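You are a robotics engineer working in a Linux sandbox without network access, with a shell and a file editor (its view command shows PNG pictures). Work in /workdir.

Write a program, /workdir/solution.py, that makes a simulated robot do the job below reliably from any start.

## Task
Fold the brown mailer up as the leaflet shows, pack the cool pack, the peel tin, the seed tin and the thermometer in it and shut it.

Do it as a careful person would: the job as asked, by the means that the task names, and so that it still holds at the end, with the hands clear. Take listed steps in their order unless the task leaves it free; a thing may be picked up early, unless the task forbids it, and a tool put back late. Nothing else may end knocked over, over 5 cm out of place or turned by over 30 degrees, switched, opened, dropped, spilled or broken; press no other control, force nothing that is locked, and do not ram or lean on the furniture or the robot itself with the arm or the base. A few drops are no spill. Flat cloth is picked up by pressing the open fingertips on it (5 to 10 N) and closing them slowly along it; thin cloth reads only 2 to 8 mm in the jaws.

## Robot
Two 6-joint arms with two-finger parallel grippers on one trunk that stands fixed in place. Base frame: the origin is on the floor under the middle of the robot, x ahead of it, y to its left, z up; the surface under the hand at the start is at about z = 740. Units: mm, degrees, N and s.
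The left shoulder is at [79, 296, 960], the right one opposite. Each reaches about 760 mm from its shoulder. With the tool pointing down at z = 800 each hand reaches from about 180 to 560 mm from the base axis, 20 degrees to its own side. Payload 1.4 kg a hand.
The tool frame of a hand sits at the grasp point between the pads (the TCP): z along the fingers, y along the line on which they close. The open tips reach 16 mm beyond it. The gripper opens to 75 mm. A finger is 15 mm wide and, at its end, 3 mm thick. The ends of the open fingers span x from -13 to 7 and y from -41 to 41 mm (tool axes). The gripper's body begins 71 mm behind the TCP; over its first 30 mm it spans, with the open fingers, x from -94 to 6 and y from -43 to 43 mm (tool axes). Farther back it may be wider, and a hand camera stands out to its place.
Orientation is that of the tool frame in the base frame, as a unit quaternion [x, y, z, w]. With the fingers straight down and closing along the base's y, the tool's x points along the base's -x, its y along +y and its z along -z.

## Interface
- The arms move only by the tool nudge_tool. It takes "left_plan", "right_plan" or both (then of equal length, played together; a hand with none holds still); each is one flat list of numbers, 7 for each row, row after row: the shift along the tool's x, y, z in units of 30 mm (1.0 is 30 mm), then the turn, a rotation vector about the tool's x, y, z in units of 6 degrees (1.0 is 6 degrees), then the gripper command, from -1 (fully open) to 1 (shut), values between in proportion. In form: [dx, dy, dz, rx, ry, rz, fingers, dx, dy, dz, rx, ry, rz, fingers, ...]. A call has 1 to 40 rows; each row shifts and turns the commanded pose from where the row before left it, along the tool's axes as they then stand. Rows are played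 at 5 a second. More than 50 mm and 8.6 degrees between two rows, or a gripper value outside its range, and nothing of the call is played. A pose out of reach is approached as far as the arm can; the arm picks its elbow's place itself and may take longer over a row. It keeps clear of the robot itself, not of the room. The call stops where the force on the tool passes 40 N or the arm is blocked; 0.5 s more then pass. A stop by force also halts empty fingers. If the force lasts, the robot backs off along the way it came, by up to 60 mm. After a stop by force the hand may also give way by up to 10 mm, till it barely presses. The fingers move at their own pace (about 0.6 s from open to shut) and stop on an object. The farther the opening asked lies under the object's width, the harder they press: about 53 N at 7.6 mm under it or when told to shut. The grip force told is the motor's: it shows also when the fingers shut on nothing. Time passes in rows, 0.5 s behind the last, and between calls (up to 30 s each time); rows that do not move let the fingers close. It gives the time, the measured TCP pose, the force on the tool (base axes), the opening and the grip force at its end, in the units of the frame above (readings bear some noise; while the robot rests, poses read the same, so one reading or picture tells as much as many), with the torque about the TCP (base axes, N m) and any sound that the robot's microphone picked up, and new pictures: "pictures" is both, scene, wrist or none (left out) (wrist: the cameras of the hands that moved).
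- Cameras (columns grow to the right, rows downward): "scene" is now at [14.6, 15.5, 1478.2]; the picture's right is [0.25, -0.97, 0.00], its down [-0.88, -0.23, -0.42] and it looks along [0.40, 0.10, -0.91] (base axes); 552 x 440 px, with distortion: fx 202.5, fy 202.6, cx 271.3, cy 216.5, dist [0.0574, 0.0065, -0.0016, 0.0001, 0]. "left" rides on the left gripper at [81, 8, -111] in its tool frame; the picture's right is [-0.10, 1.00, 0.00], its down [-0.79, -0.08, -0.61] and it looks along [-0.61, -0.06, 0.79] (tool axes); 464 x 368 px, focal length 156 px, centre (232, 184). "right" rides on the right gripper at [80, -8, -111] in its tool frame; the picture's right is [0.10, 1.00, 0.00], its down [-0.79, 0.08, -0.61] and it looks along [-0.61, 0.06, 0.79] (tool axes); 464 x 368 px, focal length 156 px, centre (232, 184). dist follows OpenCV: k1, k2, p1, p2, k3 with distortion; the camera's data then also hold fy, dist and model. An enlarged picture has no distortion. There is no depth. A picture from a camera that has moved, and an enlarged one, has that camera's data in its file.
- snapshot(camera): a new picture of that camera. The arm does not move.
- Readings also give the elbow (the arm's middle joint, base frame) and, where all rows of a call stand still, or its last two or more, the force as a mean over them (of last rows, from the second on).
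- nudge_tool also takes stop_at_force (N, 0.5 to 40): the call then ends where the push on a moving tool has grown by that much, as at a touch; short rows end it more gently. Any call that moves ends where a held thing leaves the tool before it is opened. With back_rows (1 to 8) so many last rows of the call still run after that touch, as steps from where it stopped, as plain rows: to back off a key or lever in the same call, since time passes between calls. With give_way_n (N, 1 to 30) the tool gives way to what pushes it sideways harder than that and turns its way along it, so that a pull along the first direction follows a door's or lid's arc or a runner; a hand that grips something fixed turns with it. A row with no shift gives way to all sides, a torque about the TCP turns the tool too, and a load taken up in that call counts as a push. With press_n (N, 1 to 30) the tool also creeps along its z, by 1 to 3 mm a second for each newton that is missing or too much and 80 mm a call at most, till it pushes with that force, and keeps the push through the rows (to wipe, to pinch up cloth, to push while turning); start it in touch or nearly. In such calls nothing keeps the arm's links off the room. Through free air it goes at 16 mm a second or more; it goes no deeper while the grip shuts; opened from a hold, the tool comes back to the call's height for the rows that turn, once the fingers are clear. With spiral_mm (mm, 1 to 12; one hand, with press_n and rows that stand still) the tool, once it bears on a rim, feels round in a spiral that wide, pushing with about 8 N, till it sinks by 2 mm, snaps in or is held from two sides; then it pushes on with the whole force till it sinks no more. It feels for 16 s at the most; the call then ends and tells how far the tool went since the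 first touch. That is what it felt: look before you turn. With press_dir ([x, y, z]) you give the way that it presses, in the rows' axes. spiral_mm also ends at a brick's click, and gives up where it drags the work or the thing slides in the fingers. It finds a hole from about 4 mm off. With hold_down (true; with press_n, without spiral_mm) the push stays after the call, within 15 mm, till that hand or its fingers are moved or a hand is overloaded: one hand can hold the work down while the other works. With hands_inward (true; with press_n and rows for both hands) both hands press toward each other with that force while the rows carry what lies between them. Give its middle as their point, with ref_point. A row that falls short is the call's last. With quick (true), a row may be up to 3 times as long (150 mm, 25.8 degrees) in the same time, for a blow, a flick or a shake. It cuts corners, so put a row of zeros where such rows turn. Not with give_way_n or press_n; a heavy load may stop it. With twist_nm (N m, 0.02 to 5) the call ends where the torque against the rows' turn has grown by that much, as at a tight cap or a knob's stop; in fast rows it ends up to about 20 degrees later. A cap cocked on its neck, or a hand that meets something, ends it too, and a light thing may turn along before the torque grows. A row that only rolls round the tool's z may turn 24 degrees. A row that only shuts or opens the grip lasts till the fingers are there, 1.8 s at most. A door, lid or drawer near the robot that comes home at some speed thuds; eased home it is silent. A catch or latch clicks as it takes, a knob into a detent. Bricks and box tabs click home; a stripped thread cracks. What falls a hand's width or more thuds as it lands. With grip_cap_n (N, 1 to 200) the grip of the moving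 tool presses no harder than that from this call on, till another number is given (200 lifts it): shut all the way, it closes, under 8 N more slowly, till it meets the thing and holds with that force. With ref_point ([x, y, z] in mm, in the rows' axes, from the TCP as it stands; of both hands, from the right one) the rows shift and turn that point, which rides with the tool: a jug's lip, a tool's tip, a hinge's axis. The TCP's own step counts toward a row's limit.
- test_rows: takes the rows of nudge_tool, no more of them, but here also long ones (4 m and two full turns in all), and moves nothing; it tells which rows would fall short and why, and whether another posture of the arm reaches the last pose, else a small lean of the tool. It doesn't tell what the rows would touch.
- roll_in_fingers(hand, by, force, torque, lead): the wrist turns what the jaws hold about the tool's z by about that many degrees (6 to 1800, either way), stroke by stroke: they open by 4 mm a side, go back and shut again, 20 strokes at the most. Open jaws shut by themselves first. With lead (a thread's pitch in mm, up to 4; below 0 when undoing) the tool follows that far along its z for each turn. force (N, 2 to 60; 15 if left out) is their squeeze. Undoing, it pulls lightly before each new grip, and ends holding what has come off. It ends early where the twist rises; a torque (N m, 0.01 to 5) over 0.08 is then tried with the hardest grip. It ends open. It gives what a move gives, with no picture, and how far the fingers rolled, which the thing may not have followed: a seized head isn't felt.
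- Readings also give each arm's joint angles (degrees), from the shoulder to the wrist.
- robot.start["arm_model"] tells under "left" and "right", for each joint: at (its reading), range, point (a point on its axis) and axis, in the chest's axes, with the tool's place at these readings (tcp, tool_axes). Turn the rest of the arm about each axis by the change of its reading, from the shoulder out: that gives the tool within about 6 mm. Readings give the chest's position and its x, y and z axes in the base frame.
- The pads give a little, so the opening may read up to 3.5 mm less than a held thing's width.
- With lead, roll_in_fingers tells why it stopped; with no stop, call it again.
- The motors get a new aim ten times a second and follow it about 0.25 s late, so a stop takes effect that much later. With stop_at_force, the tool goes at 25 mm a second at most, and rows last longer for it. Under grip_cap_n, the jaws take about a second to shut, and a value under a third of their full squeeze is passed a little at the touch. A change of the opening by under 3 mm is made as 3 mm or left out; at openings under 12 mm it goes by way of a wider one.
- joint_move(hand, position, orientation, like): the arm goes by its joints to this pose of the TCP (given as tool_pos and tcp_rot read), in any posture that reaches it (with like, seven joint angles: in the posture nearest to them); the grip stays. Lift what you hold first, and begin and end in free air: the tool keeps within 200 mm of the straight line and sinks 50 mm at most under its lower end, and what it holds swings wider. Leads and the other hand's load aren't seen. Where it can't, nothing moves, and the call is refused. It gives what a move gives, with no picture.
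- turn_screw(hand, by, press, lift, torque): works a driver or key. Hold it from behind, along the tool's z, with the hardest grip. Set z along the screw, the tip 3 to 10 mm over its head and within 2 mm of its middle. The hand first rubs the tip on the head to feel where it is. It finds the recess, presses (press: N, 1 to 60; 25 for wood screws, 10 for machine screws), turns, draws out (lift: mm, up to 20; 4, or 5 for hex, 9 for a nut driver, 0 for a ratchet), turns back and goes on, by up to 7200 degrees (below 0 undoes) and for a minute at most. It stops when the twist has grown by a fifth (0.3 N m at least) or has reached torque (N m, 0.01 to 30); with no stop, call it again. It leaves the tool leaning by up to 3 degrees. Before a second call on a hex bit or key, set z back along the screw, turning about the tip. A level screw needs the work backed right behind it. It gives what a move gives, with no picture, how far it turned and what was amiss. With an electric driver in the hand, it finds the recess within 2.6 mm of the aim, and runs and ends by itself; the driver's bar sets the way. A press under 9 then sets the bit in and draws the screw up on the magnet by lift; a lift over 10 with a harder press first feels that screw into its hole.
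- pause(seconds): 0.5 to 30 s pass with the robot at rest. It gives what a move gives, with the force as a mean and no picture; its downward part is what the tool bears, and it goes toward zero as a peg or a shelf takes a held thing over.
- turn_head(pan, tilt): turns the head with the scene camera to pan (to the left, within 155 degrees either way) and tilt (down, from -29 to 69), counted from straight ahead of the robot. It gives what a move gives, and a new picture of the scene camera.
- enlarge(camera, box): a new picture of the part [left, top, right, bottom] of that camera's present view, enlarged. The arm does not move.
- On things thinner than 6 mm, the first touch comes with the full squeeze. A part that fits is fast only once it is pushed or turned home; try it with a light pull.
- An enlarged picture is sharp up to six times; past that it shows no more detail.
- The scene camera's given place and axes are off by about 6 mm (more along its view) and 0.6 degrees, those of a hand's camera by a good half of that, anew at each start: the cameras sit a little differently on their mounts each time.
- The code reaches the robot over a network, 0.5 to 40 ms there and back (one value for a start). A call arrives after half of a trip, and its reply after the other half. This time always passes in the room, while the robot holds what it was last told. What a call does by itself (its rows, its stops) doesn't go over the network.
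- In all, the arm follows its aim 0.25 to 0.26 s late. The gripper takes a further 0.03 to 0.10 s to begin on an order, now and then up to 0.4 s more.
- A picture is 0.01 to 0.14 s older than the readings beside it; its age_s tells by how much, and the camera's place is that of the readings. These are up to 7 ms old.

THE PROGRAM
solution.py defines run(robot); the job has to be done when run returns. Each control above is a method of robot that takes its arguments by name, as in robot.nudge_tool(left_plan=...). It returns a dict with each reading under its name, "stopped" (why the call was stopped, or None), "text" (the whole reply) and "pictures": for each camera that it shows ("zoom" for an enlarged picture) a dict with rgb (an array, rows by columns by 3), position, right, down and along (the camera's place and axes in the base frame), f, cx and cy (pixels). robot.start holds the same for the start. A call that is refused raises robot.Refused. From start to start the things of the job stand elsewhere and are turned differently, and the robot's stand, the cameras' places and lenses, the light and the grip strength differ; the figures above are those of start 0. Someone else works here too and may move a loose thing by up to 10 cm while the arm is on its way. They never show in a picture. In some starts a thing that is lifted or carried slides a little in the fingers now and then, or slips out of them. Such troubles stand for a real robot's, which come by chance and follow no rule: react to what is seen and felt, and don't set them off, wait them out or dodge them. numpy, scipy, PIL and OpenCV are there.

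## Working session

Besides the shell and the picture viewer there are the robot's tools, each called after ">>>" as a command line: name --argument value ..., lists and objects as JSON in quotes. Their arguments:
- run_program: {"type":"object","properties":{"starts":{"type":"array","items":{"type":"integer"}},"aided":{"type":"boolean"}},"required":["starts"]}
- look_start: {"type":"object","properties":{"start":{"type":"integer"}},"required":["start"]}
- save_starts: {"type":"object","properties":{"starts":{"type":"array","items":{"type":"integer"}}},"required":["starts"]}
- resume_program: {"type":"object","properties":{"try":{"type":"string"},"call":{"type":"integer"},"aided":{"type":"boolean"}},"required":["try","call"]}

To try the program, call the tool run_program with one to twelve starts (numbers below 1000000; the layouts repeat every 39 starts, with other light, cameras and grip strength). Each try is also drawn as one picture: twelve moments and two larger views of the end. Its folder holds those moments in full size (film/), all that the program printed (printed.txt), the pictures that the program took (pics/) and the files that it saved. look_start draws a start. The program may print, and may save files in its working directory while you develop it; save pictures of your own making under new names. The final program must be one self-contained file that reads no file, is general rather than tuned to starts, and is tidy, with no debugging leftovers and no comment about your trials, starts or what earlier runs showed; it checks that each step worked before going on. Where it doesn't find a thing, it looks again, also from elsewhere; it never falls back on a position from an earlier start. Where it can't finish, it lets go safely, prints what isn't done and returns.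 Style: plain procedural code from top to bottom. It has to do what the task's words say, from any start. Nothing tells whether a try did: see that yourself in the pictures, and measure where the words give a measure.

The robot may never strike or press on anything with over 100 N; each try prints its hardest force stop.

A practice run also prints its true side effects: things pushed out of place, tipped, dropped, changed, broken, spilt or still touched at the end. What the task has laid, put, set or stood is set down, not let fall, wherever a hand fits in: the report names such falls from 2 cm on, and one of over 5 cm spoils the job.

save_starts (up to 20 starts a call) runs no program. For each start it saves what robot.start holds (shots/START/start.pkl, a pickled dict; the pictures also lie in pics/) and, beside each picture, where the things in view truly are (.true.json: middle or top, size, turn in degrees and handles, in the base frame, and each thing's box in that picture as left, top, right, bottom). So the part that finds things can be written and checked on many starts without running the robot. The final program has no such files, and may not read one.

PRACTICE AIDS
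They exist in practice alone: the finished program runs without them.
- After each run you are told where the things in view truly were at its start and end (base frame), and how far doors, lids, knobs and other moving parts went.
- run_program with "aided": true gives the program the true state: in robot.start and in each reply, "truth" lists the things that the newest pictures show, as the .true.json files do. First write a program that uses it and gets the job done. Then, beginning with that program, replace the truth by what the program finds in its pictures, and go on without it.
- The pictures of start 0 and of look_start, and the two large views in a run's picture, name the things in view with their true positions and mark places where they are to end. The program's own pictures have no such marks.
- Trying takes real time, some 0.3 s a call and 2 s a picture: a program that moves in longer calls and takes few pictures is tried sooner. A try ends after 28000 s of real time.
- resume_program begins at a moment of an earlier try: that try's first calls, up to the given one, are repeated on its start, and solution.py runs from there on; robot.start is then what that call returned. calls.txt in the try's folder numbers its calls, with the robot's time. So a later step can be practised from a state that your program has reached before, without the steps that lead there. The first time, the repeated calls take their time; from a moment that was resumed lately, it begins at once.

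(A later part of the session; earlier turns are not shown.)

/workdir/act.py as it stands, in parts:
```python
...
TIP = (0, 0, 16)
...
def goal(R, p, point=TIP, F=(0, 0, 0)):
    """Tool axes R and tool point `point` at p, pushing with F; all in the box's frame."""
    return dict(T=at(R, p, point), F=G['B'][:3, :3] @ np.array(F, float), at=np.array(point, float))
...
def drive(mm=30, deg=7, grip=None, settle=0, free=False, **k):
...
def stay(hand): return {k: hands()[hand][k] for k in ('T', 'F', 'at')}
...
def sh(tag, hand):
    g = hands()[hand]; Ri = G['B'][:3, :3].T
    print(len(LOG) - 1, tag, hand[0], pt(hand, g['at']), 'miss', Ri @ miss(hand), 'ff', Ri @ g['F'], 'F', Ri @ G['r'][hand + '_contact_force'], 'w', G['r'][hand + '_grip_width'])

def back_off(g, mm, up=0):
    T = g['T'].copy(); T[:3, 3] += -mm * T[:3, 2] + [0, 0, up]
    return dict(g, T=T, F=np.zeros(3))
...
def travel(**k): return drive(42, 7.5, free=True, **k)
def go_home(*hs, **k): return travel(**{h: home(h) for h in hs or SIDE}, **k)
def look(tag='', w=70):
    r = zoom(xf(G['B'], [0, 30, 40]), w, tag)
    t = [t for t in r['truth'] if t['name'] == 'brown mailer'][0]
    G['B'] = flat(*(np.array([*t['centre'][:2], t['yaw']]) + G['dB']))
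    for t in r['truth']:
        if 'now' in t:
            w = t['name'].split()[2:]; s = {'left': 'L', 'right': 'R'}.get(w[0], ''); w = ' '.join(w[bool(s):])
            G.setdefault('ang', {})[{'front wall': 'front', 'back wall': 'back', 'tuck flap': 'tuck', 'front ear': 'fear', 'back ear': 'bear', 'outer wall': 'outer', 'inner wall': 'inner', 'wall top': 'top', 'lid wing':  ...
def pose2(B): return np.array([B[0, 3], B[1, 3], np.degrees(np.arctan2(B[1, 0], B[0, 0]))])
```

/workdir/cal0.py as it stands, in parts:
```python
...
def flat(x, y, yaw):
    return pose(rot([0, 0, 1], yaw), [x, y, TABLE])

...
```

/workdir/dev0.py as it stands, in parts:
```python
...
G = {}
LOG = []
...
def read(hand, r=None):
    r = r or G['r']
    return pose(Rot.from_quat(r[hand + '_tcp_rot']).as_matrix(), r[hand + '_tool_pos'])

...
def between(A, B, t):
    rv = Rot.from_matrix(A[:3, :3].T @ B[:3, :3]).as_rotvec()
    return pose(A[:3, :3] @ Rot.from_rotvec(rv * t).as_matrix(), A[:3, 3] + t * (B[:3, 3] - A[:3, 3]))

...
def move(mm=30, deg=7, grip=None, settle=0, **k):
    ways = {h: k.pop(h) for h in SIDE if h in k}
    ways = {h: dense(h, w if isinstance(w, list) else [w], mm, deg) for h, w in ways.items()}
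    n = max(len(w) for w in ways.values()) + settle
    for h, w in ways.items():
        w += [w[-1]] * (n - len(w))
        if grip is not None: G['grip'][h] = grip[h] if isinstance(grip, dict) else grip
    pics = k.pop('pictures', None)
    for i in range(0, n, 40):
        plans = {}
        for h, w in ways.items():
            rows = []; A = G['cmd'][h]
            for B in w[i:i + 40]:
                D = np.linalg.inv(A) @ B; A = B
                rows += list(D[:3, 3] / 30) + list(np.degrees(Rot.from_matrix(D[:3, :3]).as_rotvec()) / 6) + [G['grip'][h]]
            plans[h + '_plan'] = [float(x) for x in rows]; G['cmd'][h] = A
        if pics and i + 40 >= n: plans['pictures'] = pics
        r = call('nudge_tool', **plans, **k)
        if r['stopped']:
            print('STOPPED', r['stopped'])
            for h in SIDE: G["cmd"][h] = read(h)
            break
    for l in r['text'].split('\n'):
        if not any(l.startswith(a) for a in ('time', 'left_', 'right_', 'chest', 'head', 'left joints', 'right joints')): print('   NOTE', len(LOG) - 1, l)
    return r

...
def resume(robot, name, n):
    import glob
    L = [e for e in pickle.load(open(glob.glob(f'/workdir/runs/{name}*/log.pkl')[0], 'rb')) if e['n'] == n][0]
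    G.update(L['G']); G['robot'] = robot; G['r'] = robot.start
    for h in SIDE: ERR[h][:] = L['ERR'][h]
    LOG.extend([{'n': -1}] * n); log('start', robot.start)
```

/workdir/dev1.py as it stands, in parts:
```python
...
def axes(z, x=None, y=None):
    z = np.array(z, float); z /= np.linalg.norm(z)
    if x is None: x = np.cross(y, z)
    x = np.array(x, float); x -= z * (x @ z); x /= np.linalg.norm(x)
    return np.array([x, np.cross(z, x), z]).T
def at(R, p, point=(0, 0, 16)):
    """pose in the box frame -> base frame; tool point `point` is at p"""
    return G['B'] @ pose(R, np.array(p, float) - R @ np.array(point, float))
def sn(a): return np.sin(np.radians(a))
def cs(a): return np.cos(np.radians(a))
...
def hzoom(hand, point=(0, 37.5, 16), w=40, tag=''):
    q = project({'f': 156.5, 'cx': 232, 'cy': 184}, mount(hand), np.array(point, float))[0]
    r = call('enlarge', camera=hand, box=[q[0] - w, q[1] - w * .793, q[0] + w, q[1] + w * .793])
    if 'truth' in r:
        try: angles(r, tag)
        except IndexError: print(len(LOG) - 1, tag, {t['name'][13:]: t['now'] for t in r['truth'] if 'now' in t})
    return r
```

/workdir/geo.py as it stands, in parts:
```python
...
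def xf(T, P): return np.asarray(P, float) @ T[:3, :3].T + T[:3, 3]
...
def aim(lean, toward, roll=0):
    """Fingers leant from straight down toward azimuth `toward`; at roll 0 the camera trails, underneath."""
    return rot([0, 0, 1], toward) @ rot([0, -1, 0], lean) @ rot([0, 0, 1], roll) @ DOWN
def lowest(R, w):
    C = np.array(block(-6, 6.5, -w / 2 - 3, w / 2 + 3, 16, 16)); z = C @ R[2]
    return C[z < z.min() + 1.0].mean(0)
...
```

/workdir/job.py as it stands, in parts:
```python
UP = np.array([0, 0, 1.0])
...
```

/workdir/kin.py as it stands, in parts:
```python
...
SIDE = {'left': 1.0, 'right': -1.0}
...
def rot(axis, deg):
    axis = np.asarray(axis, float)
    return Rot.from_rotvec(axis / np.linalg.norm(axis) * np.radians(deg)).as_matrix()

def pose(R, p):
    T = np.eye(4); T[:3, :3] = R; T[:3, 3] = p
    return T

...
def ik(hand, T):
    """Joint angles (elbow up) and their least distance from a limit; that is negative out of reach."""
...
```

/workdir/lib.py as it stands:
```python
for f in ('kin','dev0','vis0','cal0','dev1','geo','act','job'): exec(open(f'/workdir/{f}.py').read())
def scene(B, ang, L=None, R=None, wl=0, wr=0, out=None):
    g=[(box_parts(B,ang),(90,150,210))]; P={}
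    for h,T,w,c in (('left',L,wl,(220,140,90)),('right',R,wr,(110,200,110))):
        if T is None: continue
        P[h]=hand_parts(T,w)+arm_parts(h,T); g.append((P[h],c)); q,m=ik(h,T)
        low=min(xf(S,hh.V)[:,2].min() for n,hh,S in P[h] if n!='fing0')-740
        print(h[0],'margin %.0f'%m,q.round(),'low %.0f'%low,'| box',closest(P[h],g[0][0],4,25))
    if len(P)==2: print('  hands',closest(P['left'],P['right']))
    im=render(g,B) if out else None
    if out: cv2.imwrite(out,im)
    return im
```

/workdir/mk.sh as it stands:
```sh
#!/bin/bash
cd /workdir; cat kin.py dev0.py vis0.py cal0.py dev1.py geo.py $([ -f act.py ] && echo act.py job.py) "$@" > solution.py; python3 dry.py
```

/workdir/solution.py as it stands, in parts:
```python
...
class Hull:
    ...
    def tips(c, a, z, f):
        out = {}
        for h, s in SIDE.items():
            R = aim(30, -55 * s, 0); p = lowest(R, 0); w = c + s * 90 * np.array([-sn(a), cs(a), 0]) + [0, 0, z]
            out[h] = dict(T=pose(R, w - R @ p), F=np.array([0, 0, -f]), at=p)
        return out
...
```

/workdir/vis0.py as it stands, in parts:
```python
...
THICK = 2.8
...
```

>>> resume_program --try "012_start24" --call 20 --aided true

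```text
start 24: the program ran to its end; ended at 122 s after 35 calls; force stops 2, the hardest at 40 N; side effects: none; picture: runs/026_start24/film.png
truly, at the start (base frame, mm): brown mailer middle [415.0, -8.0, 741.0], turned -72.0 degrees; cool pack middle [483.0, 480.0, 749.0], turned -146.0 degrees; brown mailer inside top [419.0, -6.0, 743.0], turned -72.0 degrees; peel tin middle [507.0, 230.0, 749.0], turned -20.0 degrees; seed tin middle [605.0, -152.0, 749.0], turned -138.0 degrees; thermometer middle [508.0, -346.0, 748.0], turned -20.0 degrees; brown mailer right front ear middle [372.0, -143.0, 741.0], turned to -0.0 degrees (shut 90.0, open 0.0); brown mailer left inner wall middle [357.0, 170.0, 741.0], turned to 0.0 degrees (shut 90.0, open 0.0); brown mailer right inner wall middle [474.0, -185.0, 741.0], turned to 0.0 degrees (shut 90.0, open 0.0); brown mailer right wall top middle [464.0, -155.0, 741.0], turned to 0.0 degrees (shut 90.0, open 0.0); brown mailer left wall top middle [367.0, 139.0, 741.0], turned to 0.0 degrees (shut 90.0, open 0.0); brown mailer right outer wall middle [454.0, -124.0, 741.0], turned to -0.0 degrees (shut 90.0, open 0.0)
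truly, at the end (base frame, mm): brown mailer middle [324.0, -31.0, 742.0], turned -59.0 degrees; cool pack middle [483.0, 480.0, 749.0], turned -146.0 degrees; brown mailer inside top [327.0, -29.0, 743.0], turned -59.0 degrees; peel tin middle [507.0, 230.0, 749.0], turned -20.0 degrees; seed tin middle [605.0, -152.0, 749.0], turned -138.0 degrees; thermometer middle [508.0, -346.0, 748.0], turned -20.0 degrees; brown mailer right front ear middle [310.0, -172.0, 744.0], turned to 0.0 degrees (shut 90.0, open 0.0); brown mailer tuck flap middle [539.0, 96.0, 741.0], turned to 0.0 degrees (shut 90.0, open 0.0); brown mailer right inner wall middle [419.0, -192.0, 742.0], turned to 0.0 degrees (shut 90.0, open 0.0); brown mailer left lid wing middle [418.0, 145.0, 742.0], turned to 0.4 degrees (shut 90.0, open 0.0); brown mailer right wall top middle [403.0, -164.0, 742.0], turned to 0.0 degrees (shut 90.0, open 0.0); brown mailer right outer wall middle [386.0, -136.0, 742.0], turned to 0.0 degrees (shut 90.0, open 0.0); brown mailer lid middle [470.0, 55.0, 742.0], turned to 0.0 degrees (shut 90.0, open 0.0); brown mailer front wall middle [251.0, -74.0, 744.0], turned to 5.9 degrees (shut 90.0, open 0.0); brown mailer left back ear middle [338.0, 111.0, 742.0], turned to 0.3 degrees (shut 90.0, open 0.0); leaflet middle [799.0, 25.0, 873.0], turned -93.0 degrees
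truly, parts that move: brown mailer right front ear turns from 90 (shut) to 0 (open) degrees: -0 at the start, -0 to -0 on the way, 0 at the end; brown mailer left inner wall turns from 90 (shut) to 0 (open) degrees: 0 at the start, 0 to 0 on the way, -0 at the end; brown mailer right inner wall turns from 90 (shut) to 0 (open) degrees: 0 at the start, 0 to 0 on the way, 0 at the end; brown mailer right wall top turns from 90 (shut) to 0 (open) degrees: 0 at the start, 0 to 0 on the way, 0 at the end; brown mailer left wall top turns from 90 (shut) to 0 (open) degrees: 0 at the start, -0.1 to 0 on the way, -0.1 at the end; brown mailer right outer wall turns from 90 (shut) to 0 (open) degrees: -0 at the start, -0 to 0.5 on the way, 0 at the end; brown mailer left outer wall turns from 90 (shut) to 0 (open) degrees: -0 at the start, -0 to 0.3 on the way, 0 at the end; brown mailer left back ear turns from 90 (shut) to 0 (open) degrees: 0 at the start, 0 to 0.3 on the way, 0.3 at the end
4.6
   NOTE 39 stops so far: 1, the hardest at 40 N
STOPPED stopped in row 11 (right hand): the force on the tool passed its limit at 40 N (the readings are from after the stop); the commanded pose is now the measured one
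   NOTE 40 stops so far: 2, the hardest at 40 N
   NOTE 40 stopped in row 11 (right hand): the force on the tool passed its limit at 40 N (the readings are from after the stop); the commanded pose is now the measured one
40 tilted 67.3 r [-29.  -54.    3.7] miss [0. 0. 0.] ff [0. 0. 0.] F [2.2 5.4 8.5] w 58.8
   NOTE 41 stops so far: 2, the hardest at 40 N
   NOTE 42 stops so far: 2, the hardest at 40 N
   NOTE 43 stops so far: 2, the hardest at 40 N
True
   NOTE 44 stops so far: 2, the hardest at 40 N
 45  box [338.0, -15.0, 742.0] -58.0 0 {'fw': 5.9}
UNREACHABLE left [545.5 124.  792.4] (array([ 22.1,  82.3,  13.8,  85.4,  88. , -35.9]), np.float64(-13.243435768302504))
   NOTE 46 stops so far: 2, the hardest at 40 N
UNREACHABLE left [545.5 124.  765.4] (array([ 22.1,  85.2,  13.8,  82.5,  88. , -35.9]), np.float64(-11.771799122361244))
   NOTE 47 stops so far: 2, the hardest at 40 N
47 over l [-25.7 237.7   8.1] miss [15.7 12.6  1.3] ff [0. 0. 0.] F [-0.9 -0.1  2.6] w 74.9
UNREACHABLE left [545.5 124.  756.4] (array([ 22.1,  86.1,  13.8,  81.6,  88. , -35.9]), np.float64(-11.429759585365673))
UNREACHABLE left [545.5 124.  757.4] (array([ 22.1,  86. ,  13.8,  81.7,  88. , -35.9]), np.float64(-11.464076015993896))
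   NOTE 48 stops so far: 2, the hardest at 40 N
48 down l [-27.7 237.5  -1.4] miss [17.7 12.7  2.8] ff [  0.   0. -20.] F [ 1.  -3.6 24.1] w 74.6
UNREACHABLE left [545.5 124.  757.4] (array([ 22.1,  86. ,  13.8,  81.7,  88. , -35.9]), np.float64(-11.464076015993896))
   NOTE 49 stops so far: 2, the hardest at 40 N
UNREACHABLE left [544.9 123.6 758.8] (array([ 22.8,  85.8,  13.8,  80.4,  90. , -35.2]), np.float64(-8.27298840857543))
   NOTE 50 stops so far: 2, the hardest at 40 N
50 tilted 0.0 l [-12.9 212.5  -9.9] miss [ 2.9 10.5 12.7] ff [  0.   0. -22.] F [-0.6  0.9  6.5] w 0.0
   NOTE 51 stops so far: 2, the hardest at 40 N
   NOTE 52 stops so far: 2, the hardest at 40 N
   NOTE 53 stops so far: 2, the hardest at 40 N
False
STOPPED stopped in row 8 (left hand): the arm was blocked; the commanded pose is now the measured one
   NOTE 54 stops so far: 3, the hardest at 40 N
   NOTE 54 stopped in row 8 (left hand): the arm was blocked; the commanded pose is now the measured one
 55  box [324.0, -31.0, 742.0] -59.0 0 {'fw': 5.9}
```

```bash
cd /workdir && head -c 3500 runs/026_start24/printed.txt; ls runs/026_start24
```

```text
 23  box [415.0, -8.0, 741.0] -72.0 0 {}
26 slid l [-126.7  -72.5    2.8] miss [ 0.4 -5.1 -0. ] ff [ 0.  0. -9.] F [1.9 4.6 1.2] w 0.0
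26 slid r [  41.8 -120.1   -1.5] miss [11.9 42.5  4.3] ff [ 0.  0. -9.] F [  2.8 -14.8  34.3] w 0.0
 29  box [322.0, -13.0, 742.0] -69.0 0 {}
STOPPED stopped in row 22 (right hand): the force on the tool passed its limit at 40 N (the readings are from after the stop); the commanded pose is now the measured one
   NOTE 32 stops so far: 1, the hardest at 40 N
   NOTE 32 stopped in row 22 (right hand): the force on the tool passed its limit at 40 N (the readings are from after the stop); the commanded pose is now the measured one
32 slid l [-102.9   10.1    3. ] miss [0. 0. 0.] ff [0. 0. 0.] F [-1.6 -1.7  3.3] w 0.0
32 slid r [ 44.3 -48.5   3. ] miss [0. 0. 0.] ff [0. 0. 0.] F [0.7 1.6 7.9] w 0.0
   NOTE 33 stops so far: 1, the hardest at 40 N
   NOTE 34 stops so far: 1, the hardest at 40 N
 35  box [342.0, -13.0, 742.0] -58.0 0 {}
   NOTE 36 stops so far: 1, the hardest at 40 N
   NOTE 37 stops so far: 1, the hardest at 40 N
37 over r [-27.2 -85.8   5.3] miss [-2.8  0.3  4.1] ff [0. 0. 0.] F [-0.3 -1.2  2.8] w 74.9
   NOTE 38 stops so far: 1, the hardest at 40 N
38 down r [-27.6 -89.3  -3.1] miss [-2.4  3.8  4.5] ff [  0.   0. -20.] F [ 2.4 -5.2 30. ] w 74.6
   NOTE 39 stops so far: 1, the hardest at 40 N
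STOPPED stopped in row 11 (right hand): the force on the tool passed its limit at 40 N (the readings are from after the stop); the commanded pose is now the measured one
   NOTE 40 stops so far: 2, the hardest at 40 N
   NOTE 40 stopped in row 11 (right hand): the force on the tool passed its limit at 40 N (the readings are from after the stop); the commanded pose is now the measured one
40 tilted 67.3 r [-29.  -54.    3.7] miss [0. 0. 0.] ff [0. 0. 0.] F [2.2 5.4 8.5] w 58.8
   NOTE 41 stops so far: 2, the hardest at 40 N
   NOTE 42 stops so far: 2, the hardest at 40 N
   NOTE 43 stops so far: 2, the hardest at 40 N
True
   NOTE 44 stops so far: 2, the hardest at 40 N
 45  box [338.0, -15.0, 742.0] -58.0 0 {'fw': 5.9}
UNREACHABLE left [545.5 124.  792.4] (array([ 22.1,  82.3,  13.8,  85.4,  88. , -35.9]), np.float64(-13.243435768302504))
   NOTE 46 stops so far: 2, the hardest at 40 N
UNREACHABLE left [545.5 124.  765.4] (array([ 22.1,  85.2,  13.8,  82.5,  88. , -35.9]), np.float64(-11.771799122361244))
   NOTE 47 stops so far: 2, the hardest at 40 N
47 over l [-25.7 237.7   8.1] miss [15.7 12.6  1.3] ff [0. 0. 0.] F [-0.9 -0.1  2.6] w 74.9
UNREACHABLE left [545.5 124.  756.4] (array([ 22.1,  86.1,  13.8,  81.6,  88. , -35.9]), np.float64(-11.429759585365673))
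UNREACHABLE left [545.5 124.  757.4] (array([ 22.1,  86. ,  13.8,  81.7,  88. , -35.9]), np.float64(-11.464076015993896))
   NOTE 48 stops so far: 2, the hardest at 40 N
48 down l [-27.7 237.5  -1.4] miss [17.7 12.7  2.8] ff [  0.   0. -20.] F [ 1.  -3.6 24.1] w 74.6
UNREACHABLE left [545.5 124.  757.4] (array([ 22.1,  86. ,  13.8,  81.7,  88. , -35.9]), np.float64(-11.464076015993896))
   NOTE 49 stops so far: 2, the hardest at 40 N
UNREACHABLE left [544.9 123.6 758.8] (array([ 22.8,  85.8,  13.8,  80.4,  90. , -35.2]), np.float64(-8.27298840857543))
   NOTE 50 stops so far: 2, the hardest at 40 N
50 tilted 0.0 l [-12.9 212.5  -9.9] miss [ 2.9 10.5 12.7] ff [  0.   0. -22.] F [-0.6  0.9  6.5] w 0.0
   NOTE 51 stops so far: 2, the hardest at 40 N
   NOTE 52 stops so far: 2, the hardest at 40 N
   NOTE 53 stops so far: 2, the hardest at 40 N
False
L023_zoom.png
L029_zoom.png
L035_zoom.png
L045_zoom.png
L055_zoom.png
calls.txt
film
film.png
log.pkl
pics
printed.txt
solution.py
```

View /workdir/runs/026_start24/film.png

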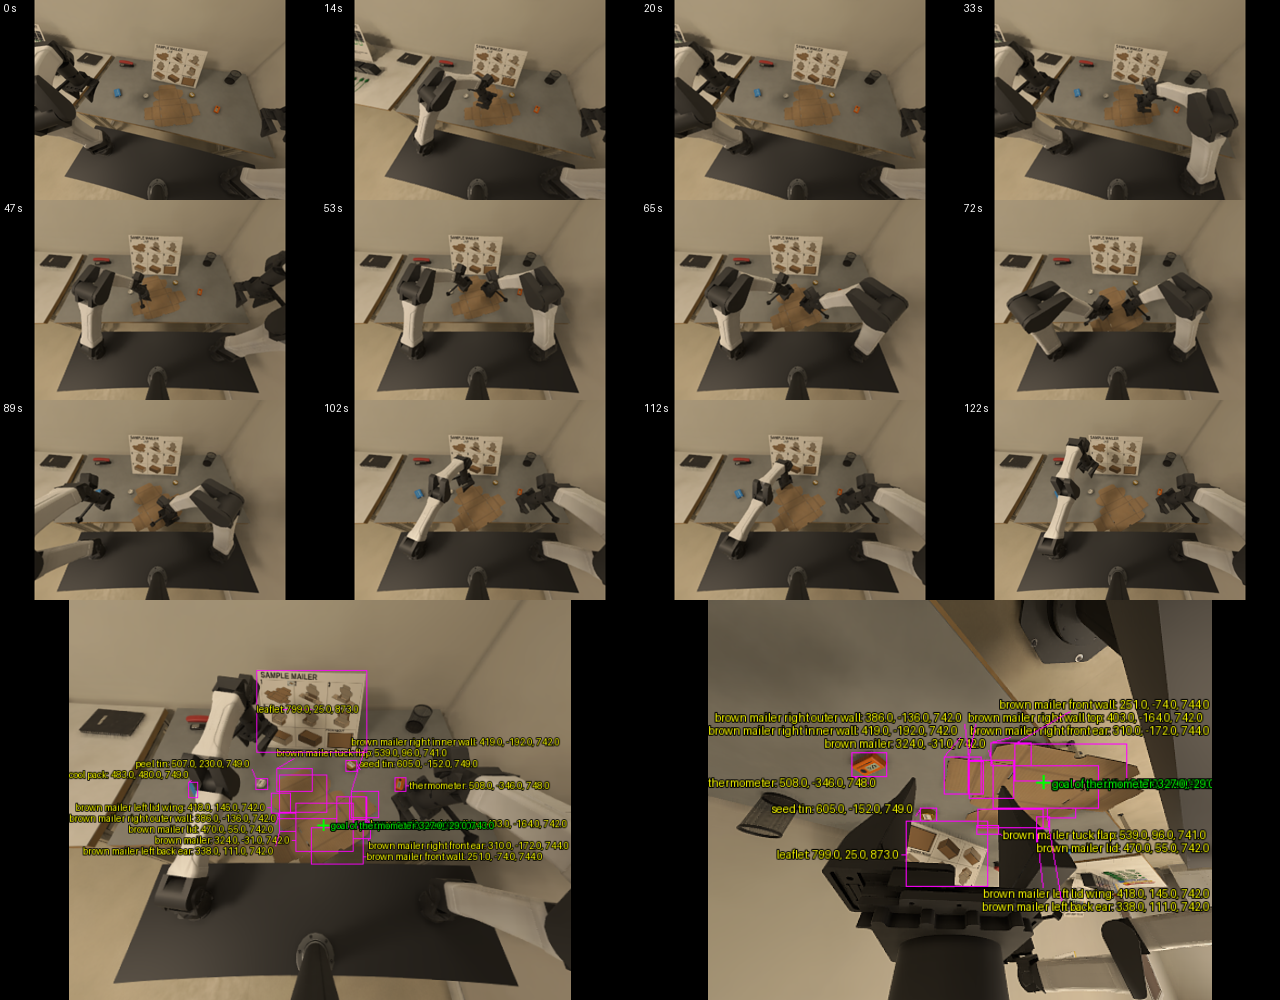

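```bash
cd /workdir && python3 - <<'EOF'
import re
s=open('dev0.py').read()
s=s.replace("if not any(l.startswith(a) for a in ('time', 'left_', 'right_', 'chest', 'head', 'left joints', 'right joints'))","if not any(l.startswith(a) for a in ('time', 'left_', 'right_', 'chest', 'head', 'left joints', 'right joints', 'stops so far', 'stopped in'))")
s=s.replace("print('STOPPED', r['stopped'])","print('STOPPED', len(LOG) - 1, r['stopped'][:90])")
open('dev0.py','w').write(s)
s=open('act.py').read()
s+='''
def force(hand): return np.array(G['r'][hand + '_contact_force'], float)
def bear(hand, tol=3.5, times=2):
    """Corrects the height of the aim until the hand presses down as hard as it is meant to; returns by how much."""
    total = 0
    for i in range(times):
        g = stay(hand); e = force(hand)[2] + g['F'][2]
        if abs(e) < tol: break
        dz = np.clip(e / 2.4, -5, 5); total += dz
        drive(**{hand: dict(g, T=pose(np.eye(3), [0, 0, dz]) @ g['T'])})
    return total
'''
open('act.py','w').write(s)
EOF
cat > e6.py <<'EOF'
def turn(hand, spot, by, f=18):
    az = np.degrees(np.arctan2(spot[1] - 300 * SIDE[hand], spot[0] - 80)); dz = 0
    def g(a, z, f): 
        R = aim(0, az, 0); R = rot(UP, a) @ R
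        return dict(T=pose(R, np.array([*spot, 740 + THICK + z + dz]) - R @ TIP), F=np.array([0, 0, -f]), at=np.array(TIP, float))
    travel(**{hand: g(-by / 2, 35, 0)}, grip=-1)
    drive(**{hand: [g(-by / 2, 7, 0), g(-by / 2, 0, 0), g(-by / 2, 0, f)]}, mm=8); sh('down', hand)
    dz += bear(hand); sh('bear', hand); print(G['r'][hand + '_ft_torque'])
    for a in np.linspace(-by / 2, by / 2, 4)[1:]:
        drive(**{hand: g(a, 0, f)}, deg=6); sh('turn', hand); print(G['r'][hand + '_ft_torque']); dz += bear(hand)
    drive(**{hand: [g(by / 2, 2, 0), g(by / 2, 35, 0)]}, mm=12)
def drag(hand, a, b, f=8):
    az = np.degrees(np.arctan2(a[1] - 300 * SIDE[hand], a[0] - 80)); dz = 0; a, b = np.array(a, float), np.array(b, float)
    R = aim(0, az, 0)
    def g(p, z, f): return dict(T=pose(R, np.array([*p, 740 + THICK + z + dz]) - R @ TIP), F=np.array([0, 0, -f]), at=np.array(TIP, float))
    travel(**{hand: g(a, 35, 0)}, grip=-1)
    drive(**{hand: [g(a, 7, 0), g(a, 0, 0), g(a, 0, f)]}, mm=8); sh('down', hand)
    dz += bear(hand); sh('bear', hand)
    for p in np.linspace(a, b, 4)[1:]:
        drive(**{hand: g(p, 0, f)}, mm=10); sh('drag', hand); dz += bear(hand)
    drive(**{hand: [g(b, 2, 0), g(b, 35, 0)]}, mm=12)
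def run(robot):
    resume(robot,'012',20);G['dB']=np.array([0,-2.5,0]);x0=330
    drive(left=back_off(stay('left'),0,60));go_home();look()
    c=xf(G['B'],[0,0,0])[:2]
    drag('left',c,[330,-20]);go_home();look()
    c=xf(G['B'],[0,30,0])[:2]
    turn('left',c,-pose2(G['B'])[2]);go_home();look()
    c=xf(G['B'],[0,40,0])[:2]
    drag('right',c,[330,-20]);go_home();look()
EOF
./mk.sh e6.py
```

```text
dry run ok, calls 71!! 44 {'left': (2, [39.0, 81.0, 30.0, 71.0, 90.0, -9.0])}
!! 45 {'left': (3, [39.0, 81.0, 30.0, 69.0, 90.0, -9.0]), 'leftlow': (4, 'fing2')}
!! 46 {'left': (3, [39.0, 82.0, 31.0, 68.0, 90.0, -9.0]), 'leftlow': (-1, 'fing2')}
!! 47 {'left': (2, [38.0, 82.0, 29.0, 70.0, 90.0, -5.0]), 'leftlow': (2, 'fing2')}
!! 48 {'left': (3, [37.0, 83.0, 30.0, 68.0, 91.0, 13.0]), 'leftlow': (-6, 'fing2')}
!! 49 {'left': (3, [37.0, 83.0, 30.0, 67.0, 91.0, 13.0]), 'leftlow': (-12, 'fing2')}
!! 50 {'leftlow': (-7, 'fing2')}
!! 51 {'leftlow': (-15, 'fing2')}
!! 52 {'leftlow': (-22, 'fing2')}
!! 53 {'leftlow': (-15, 'fing2')}
!! 56 {'right': (0, [38.0, 81.0, 14.0, 83.0, 88.0, 0.0])}
!! 57 {'right': (0, [38.0, 82.0, 14.0, 82.0, 88.0, 0.0])}
!! 58 {'right': (0, [38.0, 86.0, 15.0, 77.0, 88.0, 0.0])}
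!! 59 {'right': (0, [38.0, 87.0, 15.0, 77.0, 88.0, 0.0])}
!! 60 {'right': (2, [38.0, 80.0, 28.0, 70.0, 88.0, 1.0])}
!! 68 {'rightlow': (1, 'fing2')}
```

>>> resume_program --try "012_start24" --call 20 --aided true

```text
start 24: the program ran to its end; ended at 90 s after 29 calls; force stops 0; side effects: none; picture: runs/027_start24/film.png
truly, at the start (base frame, mm): brown mailer middle [415.0, -8.0, 741.0], turned -72.0 degrees; cool pack middle [483.0, 480.0, 749.0], turned -146.0 degrees; brown mailer inside top [419.0, -6.0, 743.0], turned -72.0 degrees; peel tin middle [507.0, 230.0, 749.0], turned -20.0 degrees; seed tin middle [605.0, -152.0, 749.0], turned -138.0 degrees; thermometer middle [508.0, -346.0, 748.0], turned -20.0 degrees; brown mailer right front ear middle [372.0, -143.0, 741.0], turned to -0.0 degrees (shut 90.0, open 0.0); brown mailer left inner wall middle [357.0, 170.0, 741.0], turned to 0.0 degrees (shut 90.0, open 0.0); brown mailer right inner wall middle [474.0, -185.0, 741.0], turned to 0.0 degrees (shut 90.0, open 0.0); brown mailer right wall top middle [464.0, -155.0, 741.0], turned to 0.0 degrees (shut 90.0, open 0.0); brown mailer left wall top middle [367.0, 139.0, 741.0], turned to 0.0 degrees (shut 90.0, open 0.0); brown mailer right outer wall middle [454.0, -124.0, 741.0], turned to -0.0 degrees (shut 90.0, open 0.0)
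truly, at the end (base frame, mm): brown mailer middle [318.0, -23.0, 742.0], turned -69.0 degrees; cool pack middle [483.0, 480.0, 749.0], turned -146.0 degrees; brown mailer inside top [322.0, -22.0, 743.0], turned -69.0 degrees; peel tin middle [507.0, 230.0, 749.0], turned -20.0 degrees; seed tin middle [605.0, -152.0, 749.0], turned -138.0 degrees; thermometer middle [508.0, -346.0, 748.0], turned -20.0 degrees; brown mailer right front ear middle [281.0, -161.0, 742.0], turned to 0.0 degrees (shut 90.0, open 0.0); brown mailer right inner wall middle [385.0, -197.0, 742.0], turned to 0.0 degrees (shut 90.0, open 0.0); brown mailer right wall top middle [374.0, -168.0, 742.0], turned to 0.0 degrees (shut 90.0, open 0.0); brown mailer left inner wall middle [251.0, 151.0, 742.0], turned to 0.0 degrees (shut 90.0, open 0.0); brown mailer right outer wall middle [362.0, -137.0, 742.0], turned to 0.0 degrees (shut 90.0, open 0.0); brown mailer left wall top middle [262.0, 121.0, 742.0], turned to 0.0 degrees (shut 90.0, open 0.0); brown mailer left back ear middle [355.0, 114.0, 742.0], turned to 0.2 degrees (shut 90.0, open 0.0); brown mailer left outer wall middle [274.0, 91.0, 742.0], turned to 0.0 degrees (shut 90.0, open 0.0); brown mailer left lid wing middle [440.0, 135.0, 742.0], turned to 0.1 degrees (shut 90.0, open 0.0); brown mailer right back ear middle [438.0, -100.0, 742.0], turned to 0.2 degrees (shut 90.0, open 0.0)
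truly, parts that move: brown mailer right front ear turns from 90 (shut) to 0 (open) degrees: -0 at the start, -0 to -0 on the way, 0 at the end; brown mailer left inner wall turns from 90 (shut) to 0 (open) degrees: 0 at the start, 0 to 0 on the way, 0 at the end; brown mailer right inner wall turns from 90 (shut) to 0 (open) degrees: 0 at the start, 0 to 0 on the way, 0 at the end; brown mailer right wall top turns from 90 (shut) to 0 (open) degrees: 0 at the start, 0 to 0 on the way, 0 at the end; brown mailer left wall top turns from 90 (shut) to 0 (open) degrees: 0 at the start, 0 to 0 on the way, 0 at the end; brown mailer right outer wall turns from 90 (shut) to 0 (open) degrees: -0 at the start, -0 to 0.2 on the way, 0 at the end; brown mailer left outer wall turns from 90 (shut) to 0 (open) degrees: -0 at the start, -0 to 0.1 on the way, 0 at the end; brown mailer left back ear turns from 90 (shut) to 0 (open) degrees: 0 at the start, 0 to 0.2 on the way, 0.2 at the end
 23  box [415.0, -8.0, 741.0] -72.0 0 {}
25 down l [-1.1 -1.4  2.3] miss [1.1 1.4 0.5] ff [ 0.  0. -8.] F [ 4.4  4.6 13.1] w 74.9
26 bear l [-0.8 -1.5  2.7] miss [0.8 1.5 2.2] ff [ 0.  0. -8.] F [-5.9 -3.8  8. ] w 74.9
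27 drag l [ -0.6 -19.4   4.1] miss [-5.1 -8.6  0.8] ff [ 0.  0. -8.] F [4.7 6.9 6.9] w 74.6
28 drag l [ -4.9 -44.9   4.7] miss [ -6.6 -11.    0.2] ff [ 0.  0. -8.] F [4.3 6.5 7.7] w 74.6
29 drag l [ -9.  -72.5   4.6] miss [ -8.2 -11.3   0.4] ff [ 0.  0. -8.] F [1.8 5.7 8.8] w 74.6
 32  box [358.0, -17.0, 742.0] -73.0 0 {}
34 down l [-0.7 27.   1.2] miss [0.7 3.  1.6] ff [  0.   0. -18.] F [ 1.2  0.5 20.2] w 74.9
34 bear l [-0.7 27.   1.2] miss [0.7 3.  1.6] ff [  0.   0. -18.] F [ 1.2  0.5 20.2] w 74.9
[-0.08, 0.55, 0.1]
35 turn l [ 0.8 30.5  1.2] miss [-0.8 -0.5  1.6] ff [  0.   0. -18.] F [ 1.1 -1.3 19.9] w 74.9
[-0.13, -0.11, -0.6]
36 turn l [-0.6 31.7  1.1] miss [ 0.6 -1.7  1.7] ff [  0.   0. -18.] F [ 5.1  1.6 19.2] w 74.9
[0.2, -0.08, -0.68]
37 turn l [-2.7 30.9  1.6] miss [ 2.7 -0.9  1.2] ff [  0.   0. -18.] F [ 3.4  3.7 16.8] w 74.9
[0.1, 0.06, -0.49]
 40  box [360.0, -16.0, 742.0] -70.0 0 {}
42 down r [-0.6 38.4  1.7] miss [0.6 1.6 1.1] ff [ 0.  0. -8.] F [-2.4  5.9 12.8] w 74.9
43 bear r [-0.3 38.6  2.2] miss [0.3 1.4 2.6] ff [ 0.  0. -8.] F [-2.2  6.1 11.2] w 74.9
44 drag r [-4.2 29.7  3.7] miss [  1.3 -12.6   1.1] ff [ 0.  0. -8.] F [-0.1  7.8  7.5] w 74.9
45 drag r [-9.  10.5  3.9] miss [  3.1 -16.3   0.9] ff [ 0.  0. -8.] F [-1.1  8.5  8.9] w 74.9
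46 drag r [-12.8 -11.9   4.1] miss [  3.9 -16.8   0.7] ff [ 0.  0. -8.] F [0.  6.8 8.8] w 74.9
 49  box [318.0, -23.0, 742.0] -69.0 0 {}
```

```bash
cd /workdir
cat > t3.py <<'EOF'
exec(open('/workdir/lib.py').read())
import json,glob
def blank_of(n):
    for f in glob.glob(f'shots/{n}/pics/*scene.true.json'):
        t=json.load(open(f)); t=t['things'] if isinstance(t,dict) else t
        b=[x for x in t if x['name']=='brown mailer']
        if b: return b[0]
FL={'front':(-56.5,-1,58),'tuck':(224,1,52.5)}
if __name__=='__main__':
  for n in range(39):
    b=blank_of(n)
    if not b: print(n,'none'); continue
    G['B']=flat(*b['centre'][:2],b['yaw']); out=[]
    for fn,(v,s,L) in FL.items():
        d=np.array([0,s,0.])
        best={}
        for h in SIDE:
            bt=(-1,); bg=(-99,)
            for u in (-45,45):
                c=np.array([u,v,2.8])
                for sg in (1,-1):
                    tmax=-1
                    for t in range(0,76,5):
                        R=axes(sn(t)*d-cs(t)*UP,x=[sg,0,0]); side=np.sign(R[:,1]@(cs(t)*d+sn(t)*UP))
                        if ik(h,at(R,c,(0,-side*L/2,16)))[1]<4: break
                        tmax=t
                    bt=max(bt,(tmax,u,sg))
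                    R=axes(-sn(58)*d-cs(58)*UP,x=[sg,0,0])
                    bg=max(bg,(round(min(ik(h,at(R,c+d*r+UP*z))[1] for r,z in((35,15),(80,20),(80,60)))),u,sg))
            out.append(f'{fn[0]}{h[0]} {bt[0]:3d} {bg[0]:4d}')
    print(f"{n:2d} {b['centre'][0]:4.0f} {b['centre'][1]:5.0f} {b['yaw']:5.0f} | ",' | '.join(out))
EOF
python3 t3.py
```

```text
 0  357    28    11 |  fl  75  -81 | fr  40   30 | tl  65   30 | tr  -1  -99
 1  390   -48   -52 |  fl  55  -18 | fr  30  -10 | tl  -1  -80 | tr  -1  -99
 2  289   105   -89 |  fl  55   30 | fr  35   30 | tl  75  -99 | tr  -1  -99
 3  369   131  -139 |  fl  45   21 | fr  -1  -58 | tl  -1  -99 | tr  -1  -32
 4  431     1   -85 |  fl  30   31 | fr  25   34 | tl  -1  -99 | tr  -1  -99
 5  394   -56    81 |  fl  -1  -99 | fr  75  -73 | tl  50   30 | tr  65   20
 6  391   145    96 |  fl  75  -71 | fr  -1  -99 | tl  70   30 | tr  40   30
 7  514     7    87 |  fl  -1  -99 | fr  -1  -99 | tl  40   30 | tr  40   30
 8  372   -44    53 |  fl  -1  -99 | fr  75  -36 | tl  50   13 | tr  75  -29
 9  407     2  -135 |  fl  25   10 | fr  65  -14 | tl  -1  -99 | tr  -1  -69
10  456   132   -85 |  fl  35   34 | fr   0   35 | tl  -1  -99 | tr  -1  -99
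11  382     4   -70 |  fl  45   30 | fr  30   34 | tl  -1  -99 | tr  -1  -99
12  412    41   -83 |  fl  35   30 | fr  25   35 | tl  -1  -99 | tr  -1  -99
13  472   -59   -77 |  fl  10   30 | fr  25   30 | tl  -1  -99 | tr  -1  -99
14  485   -81   143 |  fl  -1  -24 | fr  -1  -99 | tl  -1  -99 | tr  50   30
15  456   115   116 |  fl  75  -73 | fr  -1  -99 | tl  65   13 | tr  35   33
16  311    61    -8 |  fl  75  -42 | fr  35   35 | tl  75    3 | tr  -1  -99
17  403    22   -63 |  fl  45   23 | fr  25   27 | tl  -1  -99 | tr  -1  -99
18  321    62  -103 |  fl  45   30 | fr  45   20 | tl  -1  -99 | tr  -1  -99
19  387   -90   -86 |  fl  25   30 | fr  40   31 | tl  -1  -99 | tr  -1  -99
20  356     3    16 |  fl  75  -98 | fr  45   30 | tl  60   31 | tr  -1  -99
21  389    -7    41 |  fl  -1  -99 | fr  70  -12 | tl  50    3 | tr  75  -53
22  491   126  -117 |  fl  25   12 | fr  -1  -34 | tl  -1  -99 | tr  -1  -99
23  303   -31  -142 |  fl  30   -7 | fr  75  -17 | tl  -1  -99 | tr  75  -37
24  415    -8   -72 |  fl  35   30 | fr  30   33 | tl  -1  -99 | tr  -1  -99
25  487   157  -152 |  fl  30   31 | fr  -1  -99 | tl  -1  -99 | tr  -1  -36
26  354   -91   -46 |  fl  75  -34 | fr  40    3 | tl  75  -42 | tr  -1  -99
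27  307   -89   -35 |  fl  75  -51 | fr  45   11 | tl  70   -9 | tr  -1  -99
28  454   211  -134 |  fl  35   31 | fr  -1  -87 | tl  -1  -99 | tr  -1  -95
29  418   -80   139 |  fl  30  -26 | fr  70  -99 | tl  -1  -95 | tr  60   28
30  423   -20   -35 |  fl  75  -34 | fr  30   27 | tl  75  -43 | tr  -1  -99
31  426   -22    -2 |  fl  -1  -96 | fr  35   30 | tl  55   17 | tr  -1  -99
32  450   -18   -80 |  fl  25   30 | fr  25   38 | tl  -1  -99 | tr  -1  -99
33  364     3   -61 |  fl  55    8 | fr  30   20 | tl  -1  -94 | tr  -1  -99
34  318   -15  -111 |  fl  40   32 | fr  55   18 | tl  -1  -99 | tr  -1  -91
35  347   -10  -124 |  fl  30   16 | fr  65   -3 | tl  -1  -99 | tr  75  -72
36  339    85   132 |  fl  75  -16 | fr  -1  -99 | tl  75  -31 | tr  50   15
37  490  -124   -17 |  fl  -1  -99 | fr  30   30 | tl  -1  -31 | tr  -1  -99
38  507   -41    55 |  fl  -1  -99 | fr  -1  -80 | tl  35   -3 | tr  55  -18
```

```bash
cd /workdir && cat > job.py <<'EOF'
UP = np.array([0, 0, 1.0])
FLAPS = {'front': ((0, -56.5), (0, -1), 58), 'tuck': ((0, 224), (0, 1), 52.5)}
def room(hand, T):
    """How far the pose is from the arm's limits and from the trunk, in degrees or the like."""
    return min(ik(hand, T)[1], (xf(T, [-44, 0, -166])[0] - 170) / 3, (xf(T, [81, 0, -111])[0] - 140) / 3)
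def ease(hand, way): return min(room(hand, g['T']) for g in way)
def flap_axes(out, a):
    d = np.array([*out, 0.0])
    return cs(a) * d + sn(a) * UP, cs(a) * UP - sn(a) * d

def pinch_way(crease, out, length, side, skew):
    """Goal of a hand that has one fingertip in the crease and the other on the flap's edge at flap angle t."""
    c = np.array([*crease, THICK])
    def way(t, f=0, z=0, back=0):
        e, n = flap_axes(out, t); R = axes(-n, y=side * e) @ rot([0, 1, 0], skew)
        heel = (-6 * np.sign(R[2, 0]) * (skew != 0), -side * (length / 2 + 1), 16)
        return goal(R, c - np.array([*out, 0]) + UP * z, heel, -f * UP)
    return way
def pinch_up(hand, way, length, tilt):
    travel(**{hand: way(-2.5, 0, 40)}, grip=-1)
    drive(**{hand: [way(-2.5, 0, 8), way(-2.5, 0, 0), way(-2.5, 14)]}, mm=8); sh('down', hand)
    dz = bear(hand, 21); sh('bear', hand)
    w = drive(**{hand: stay(hand)}, grip=1, settle=5, grip_cap_n=22)[hand + '_grip_width']; sh('shut', hand)
    for t in np.linspace(0, tilt, 4)[1:]:
        r = drive(**{hand: way(t, 14, dz)}, deg=4); sh(f'tilt {t:.0f}', hand)
        if r['stopped'] or r[hand + '_grip_width'] < length - 12: break
        dz += bear(hand, 21)
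    drive(**{hand: [way(t / 3, 10, dz), way(t / 3, 0, dz + 2)]}, deg=6)
    drive(**{hand: way(t / 3, 0, 5)}, grip=-1, settle=2, grip_cap_n=200)
    drive(**{hand: way(t / 3, 0, 50)})

def grip_way(crease, out, side, skew):
    """Goal of a hand whose fingers lie along the flap at angle a, their tips r from the crease."""
    def way(a, r, shift=(0, 0, 0), f=0):
        e, n = flap_axes(out, a); R = axes(-e, y=side * n) @ rot([0, 1, 0], skew)
        return goal(R, np.array([*crease, 1.4]) + r * e + shift, TIP, -f * UP)
    return way
def opening(w): return 1 - w / 37.5
def take_flap(hand, way, out, length, rest, slope=30, w=18):
    d = np.array([*out, 0.0]); r = length - 20
    def low(x, z):
        g = way(slope, 0); R = G['B'][:3, :3].T @ g['T'][:3, :3]
        return way(slope, 0, d * x + UP * (z - 1.4) - (R @ (lowest(R, w) - TIP)) * (UP + d * d))
    edge = length * cs(rest)
    travel(**{hand: back_off(low(edge + 15, 40), 20)}, grip=opening(w))
    drive(**{hand: low(edge + 15, 5)}, mm=12); sh('low', hand)
    drive(**{hand: low(edge - 22, 5)}, mm=10); sh('in', hand)
    hzoom(hand, TIP, 40, 'in')
    drive(**{hand: way(slope, r)}, grip=1, settle=3); sh('shut', hand)
    hzoom(hand, TIP, 40, 'shut')
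def carried(g, B, t, up=0):
    A = G['B']; mid = pose(np.eye(3), [0, 60, 0])
    return dict(g, T=pose(np.eye(3), UP * up) @ between(A @ mid, B @ mid, t) @ np.linalg.inv(A @ mid) @ g['T'])

def hold(hand, R, spot, force=22):
    p = lowest(R, 0); g = lambda z, f: goal(R, [*spot, THICK + z], p, -f * UP)
    travel(**{hand: back_off(g(50, 0), 40)}, grip=1)
    drive(**{hand: [g(8, 0), g(-1, 0), g(0, force - 6)]}, mm=10); bear(hand, force); sh('hold', hand)
def let_go(hand):
    g = stay(hand)
    drive(**{hand: [back_off(g, 0, 3), back_off(g, 40, 50)]}, mm=20)

def pusher(out, along, lean):
    """Shut fingers that point in over the crease, and the upper corner of their tips."""
    R = axes(-sn(lean) * np.array([*out, 0.0]) - cs(lean) * UP, x=along)
    return R, (0, 3 * np.sign(R[2, 1]), 16)
def on_flap(crease, out, a, r, lean, along, f=0):
    e, n = flap_axes(out, a); R, p = pusher(out, along, lean)
    return goal(R, np.array([*crease, 1.4]) + r * e - 1.4 * n, p, f * n)

def plan_handle(x0):
    options = []
    for name, (c, out, length) in FLAPS.items():
        for hand in SIDE:
            yaw = 0 if (name == 'front') == (hand == 'right') else 180
            B = flat(x0, -60 * cs(yaw), yaw); P = []; Q = []
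            for u in (-45, 45):
                for side in (1, -1):
                    for skew in (0, -15, 15, -28, 28):
                        way = pinch_way((u, c[1]), out, length, side, skew)
                        P.append((min(ease(hand, [way(-2.5, 0, 40), way(0), way(20), way(40)]), 10) - abs(skew) / 10, way, (u, side, skew)))
                    for skew in (0, -20, 20, -35, 35):
                        way = grip_way((u, c[1]), out, side, skew); g = way(30, length - 20)
                        Q.append((min(ease(hand, [way(30, length + 40, 30 * UP), way(30, length, -20 * UP)] + [carried(g, B, t) for t in (0, .33, .67, 1)]), 10) - abs(skew) / 10, way, (u, side, skew)))
            p, q = max(P, key=lambda o: o[0]), max(Q, key=lambda o: o[0])
            options.append((min(p[0], q[0]) + .1 * (p[0] + q[0]), name, hand, B, p[1], q[1], (round(p[0]), p[2], round(q[0]), q[2])))
    return max(options, key=lambda o: o[0])
EOF
python3 - <<'EOF'
s=open('/workdir/act.py').read()
i=s.index('def bear(')
s=s[:i]+'''def bear(hand, want, tol=3.5, times=2):
    """Corrects the height of the aim until the hand presses down with `want`; returns by how much."""
    total = 0
    for i in range(times):
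        g = stay(hand); e = force(hand)[2] - want
        if abs(e) < tol: break
        dz = np.clip(e / 2.2, -5, 5); total += dz
        drive(**{hand: dict(g, T=pose(np.eye(3), [0, 0, dz]) @ g['T'])})
    return total
'''
open('/workdir/act.py','w').write(s)
EOF
cat > t4.py <<'EOF'
exec(open('/workdir/t3.py').read().split("if __name__")[0])
import time
for n in range(39):
    b=blank_of(n); G['B']=flat(*b['centre'][:2],b['yaw']); t=time.time()
    o=plan_handle(max(330,b['centre'][0]-100)); print(n,b['centre'][:2],b['yaw'],o[1],o[2],o[-1])
print(time.time()-t)
EOF
python3 t4.py
```

```text
0 [357.0, 28.0] 11.0 tuck left (10, (-45, 1, 0), 10, (45, -1, 0))
1 [390.0, -48.0] -52.0 front right (-4, (45, 1, 28), 8, (45, 1, 20))
2 [289.0, 105.0] -89.0 front right (7, (45, 1, -15), -46, (45, 1, 35))
3 [369.0, 131.0] -139.0 front left (10, (45, 1, 0), 10, (-45, -1, 0))
4 [431.0, 1.0] -85.0 front right (4, (45, -1, 28), -11, (-45, 1, 35))
5 [394.0, -56.0] 81.0 front right (10, (-45, -1, 0), -51, (45, -1, 35))
6 [391.0, 145.0] 96.0 front left (10, (-45, 1, 0), -61, (45, 1, 20))
7 [514.0, 7.0] 87.0 tuck left (8, (-45, -1, -15), -26, (-45, -1, 35))
8 [372.0, -44.0] 53.0 front right (10, (-45, -1, 0), -13, (45, 1, -35))
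9 [407.0, 2.0] -135.0 front left (-15, (-45, -1, 28), 8, (-45, -1, 20))
10 [456.0, 132.0] -85.0 front right (-12, (45, -1, 28), -2, (-45, 1, 35))
11 [382.0, 4.0] -70.0 front right (5, (-45, -1, 28), -16, (-45, 1, 20))
12 [412.0, 41.0] -83.0 front right (2, (45, 1, -28), -6, (-45, 1, 35))
13 [472.0, -59.0] -77.0 front right (-9, (-45, -1, 28), -8, (-45, 1, 20))
14 [485.0, -81.0] 143.0 tuck right (10, (-45, -1, 0), 10, (-45, 1, 0))
15 [456.0, 115.0] 116.0 tuck right (8, (-45, -1, 15), -30, (-45, 1, 0))
16 [311.0, 61.0] -8.0 tuck left (10, (-45, 1, 0), 8, (45, -1, -20))
17 [403.0, 22.0] -63.0 front right (-7, (-45, -1, 28), -9, (45, 1, 20))
18 [321.0, 62.0] -103.0 front right (10, (45, 1, 0), -41, (-45, 1, 35))
19 [387.0, -90.0] -86.0 front left (7, (-45, -1, -28), -16, (45, -1, 35))
20 [356.0, 3.0] 16.0 front right (10, (-45, -1, 0), 10, (-45, 1, 0))
21 [389.0, -7.0] 41.0 front right (10, (-45, -1, 0), 6, (45, 1, -35))
22 [491.0, 126.0] -117.0 front left (-18, (-45, -1, 28), 9, (-45, -1, 0))
23 [303.0, -31.0] -142.0 front left (-2, (45, 1, 28), 0, (-45, -1, 20))
24 [415.0, -8.0] -72.0 front right (2, (-45, -1, 28), -12, (-45, 1, 20))
25 [487.0, 157.0] -152.0 front left (8, (45, 1, -15), 10, (-45, -1, 0))
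26 [354.0, -91.0] -46.0 front right (8, (45, 1, 15), 8, (45, 1, 20))
27 [307.0, -89.0] -35.0 tuck left (10, (-45, 1, 0), 6, (45, -1, -35))
28 [454.0, 211.0] -134.0 front left (8, (45, 1, -15), 10, (-45, -1, 0))
29 [418.0, -80.0] 139.0 front left (8, (45, 1, -15), 6, (-45, -1, -35))
30 [423.0, -20.0] -35.0 front right (-2, (45, 1, 28), 10, (45, 1, 0))
31 [426.0, -22.0] -2.0 tuck left (10, (-45, 1, 0), 10, (-45, -1, 0))
32 [450.0, -18.0] -80.0 front right (1, (-45, -1, 28), -1, (45, 1, 0))
33 [364.0, 3.0] -61.0 front right (4, (-45, -1, 28), -19, (45, 1, 35))
34 [318.0, -15.0] -111.0 front left (8, (-45, 1, 15), -33, (-45, -1, 0))
35 [347.0, -10.0] -124.0 front left (4, (45, 1, 28), -16, (-45, -1, 20))
36 [339.0, 85.0] 132.0 front left (10, (-45, 1, 0), 6, (-45, -1, -35))
37 [490.0, -124.0] -17.0 front right (8, (-45, -1, -15), 10, (-45, 1, 0))
38 [507.0, -41.0] 55.0 tuck left (2, (-45, 1, 28), -17, (-45, -1, 35))
0.5067028999328613
```

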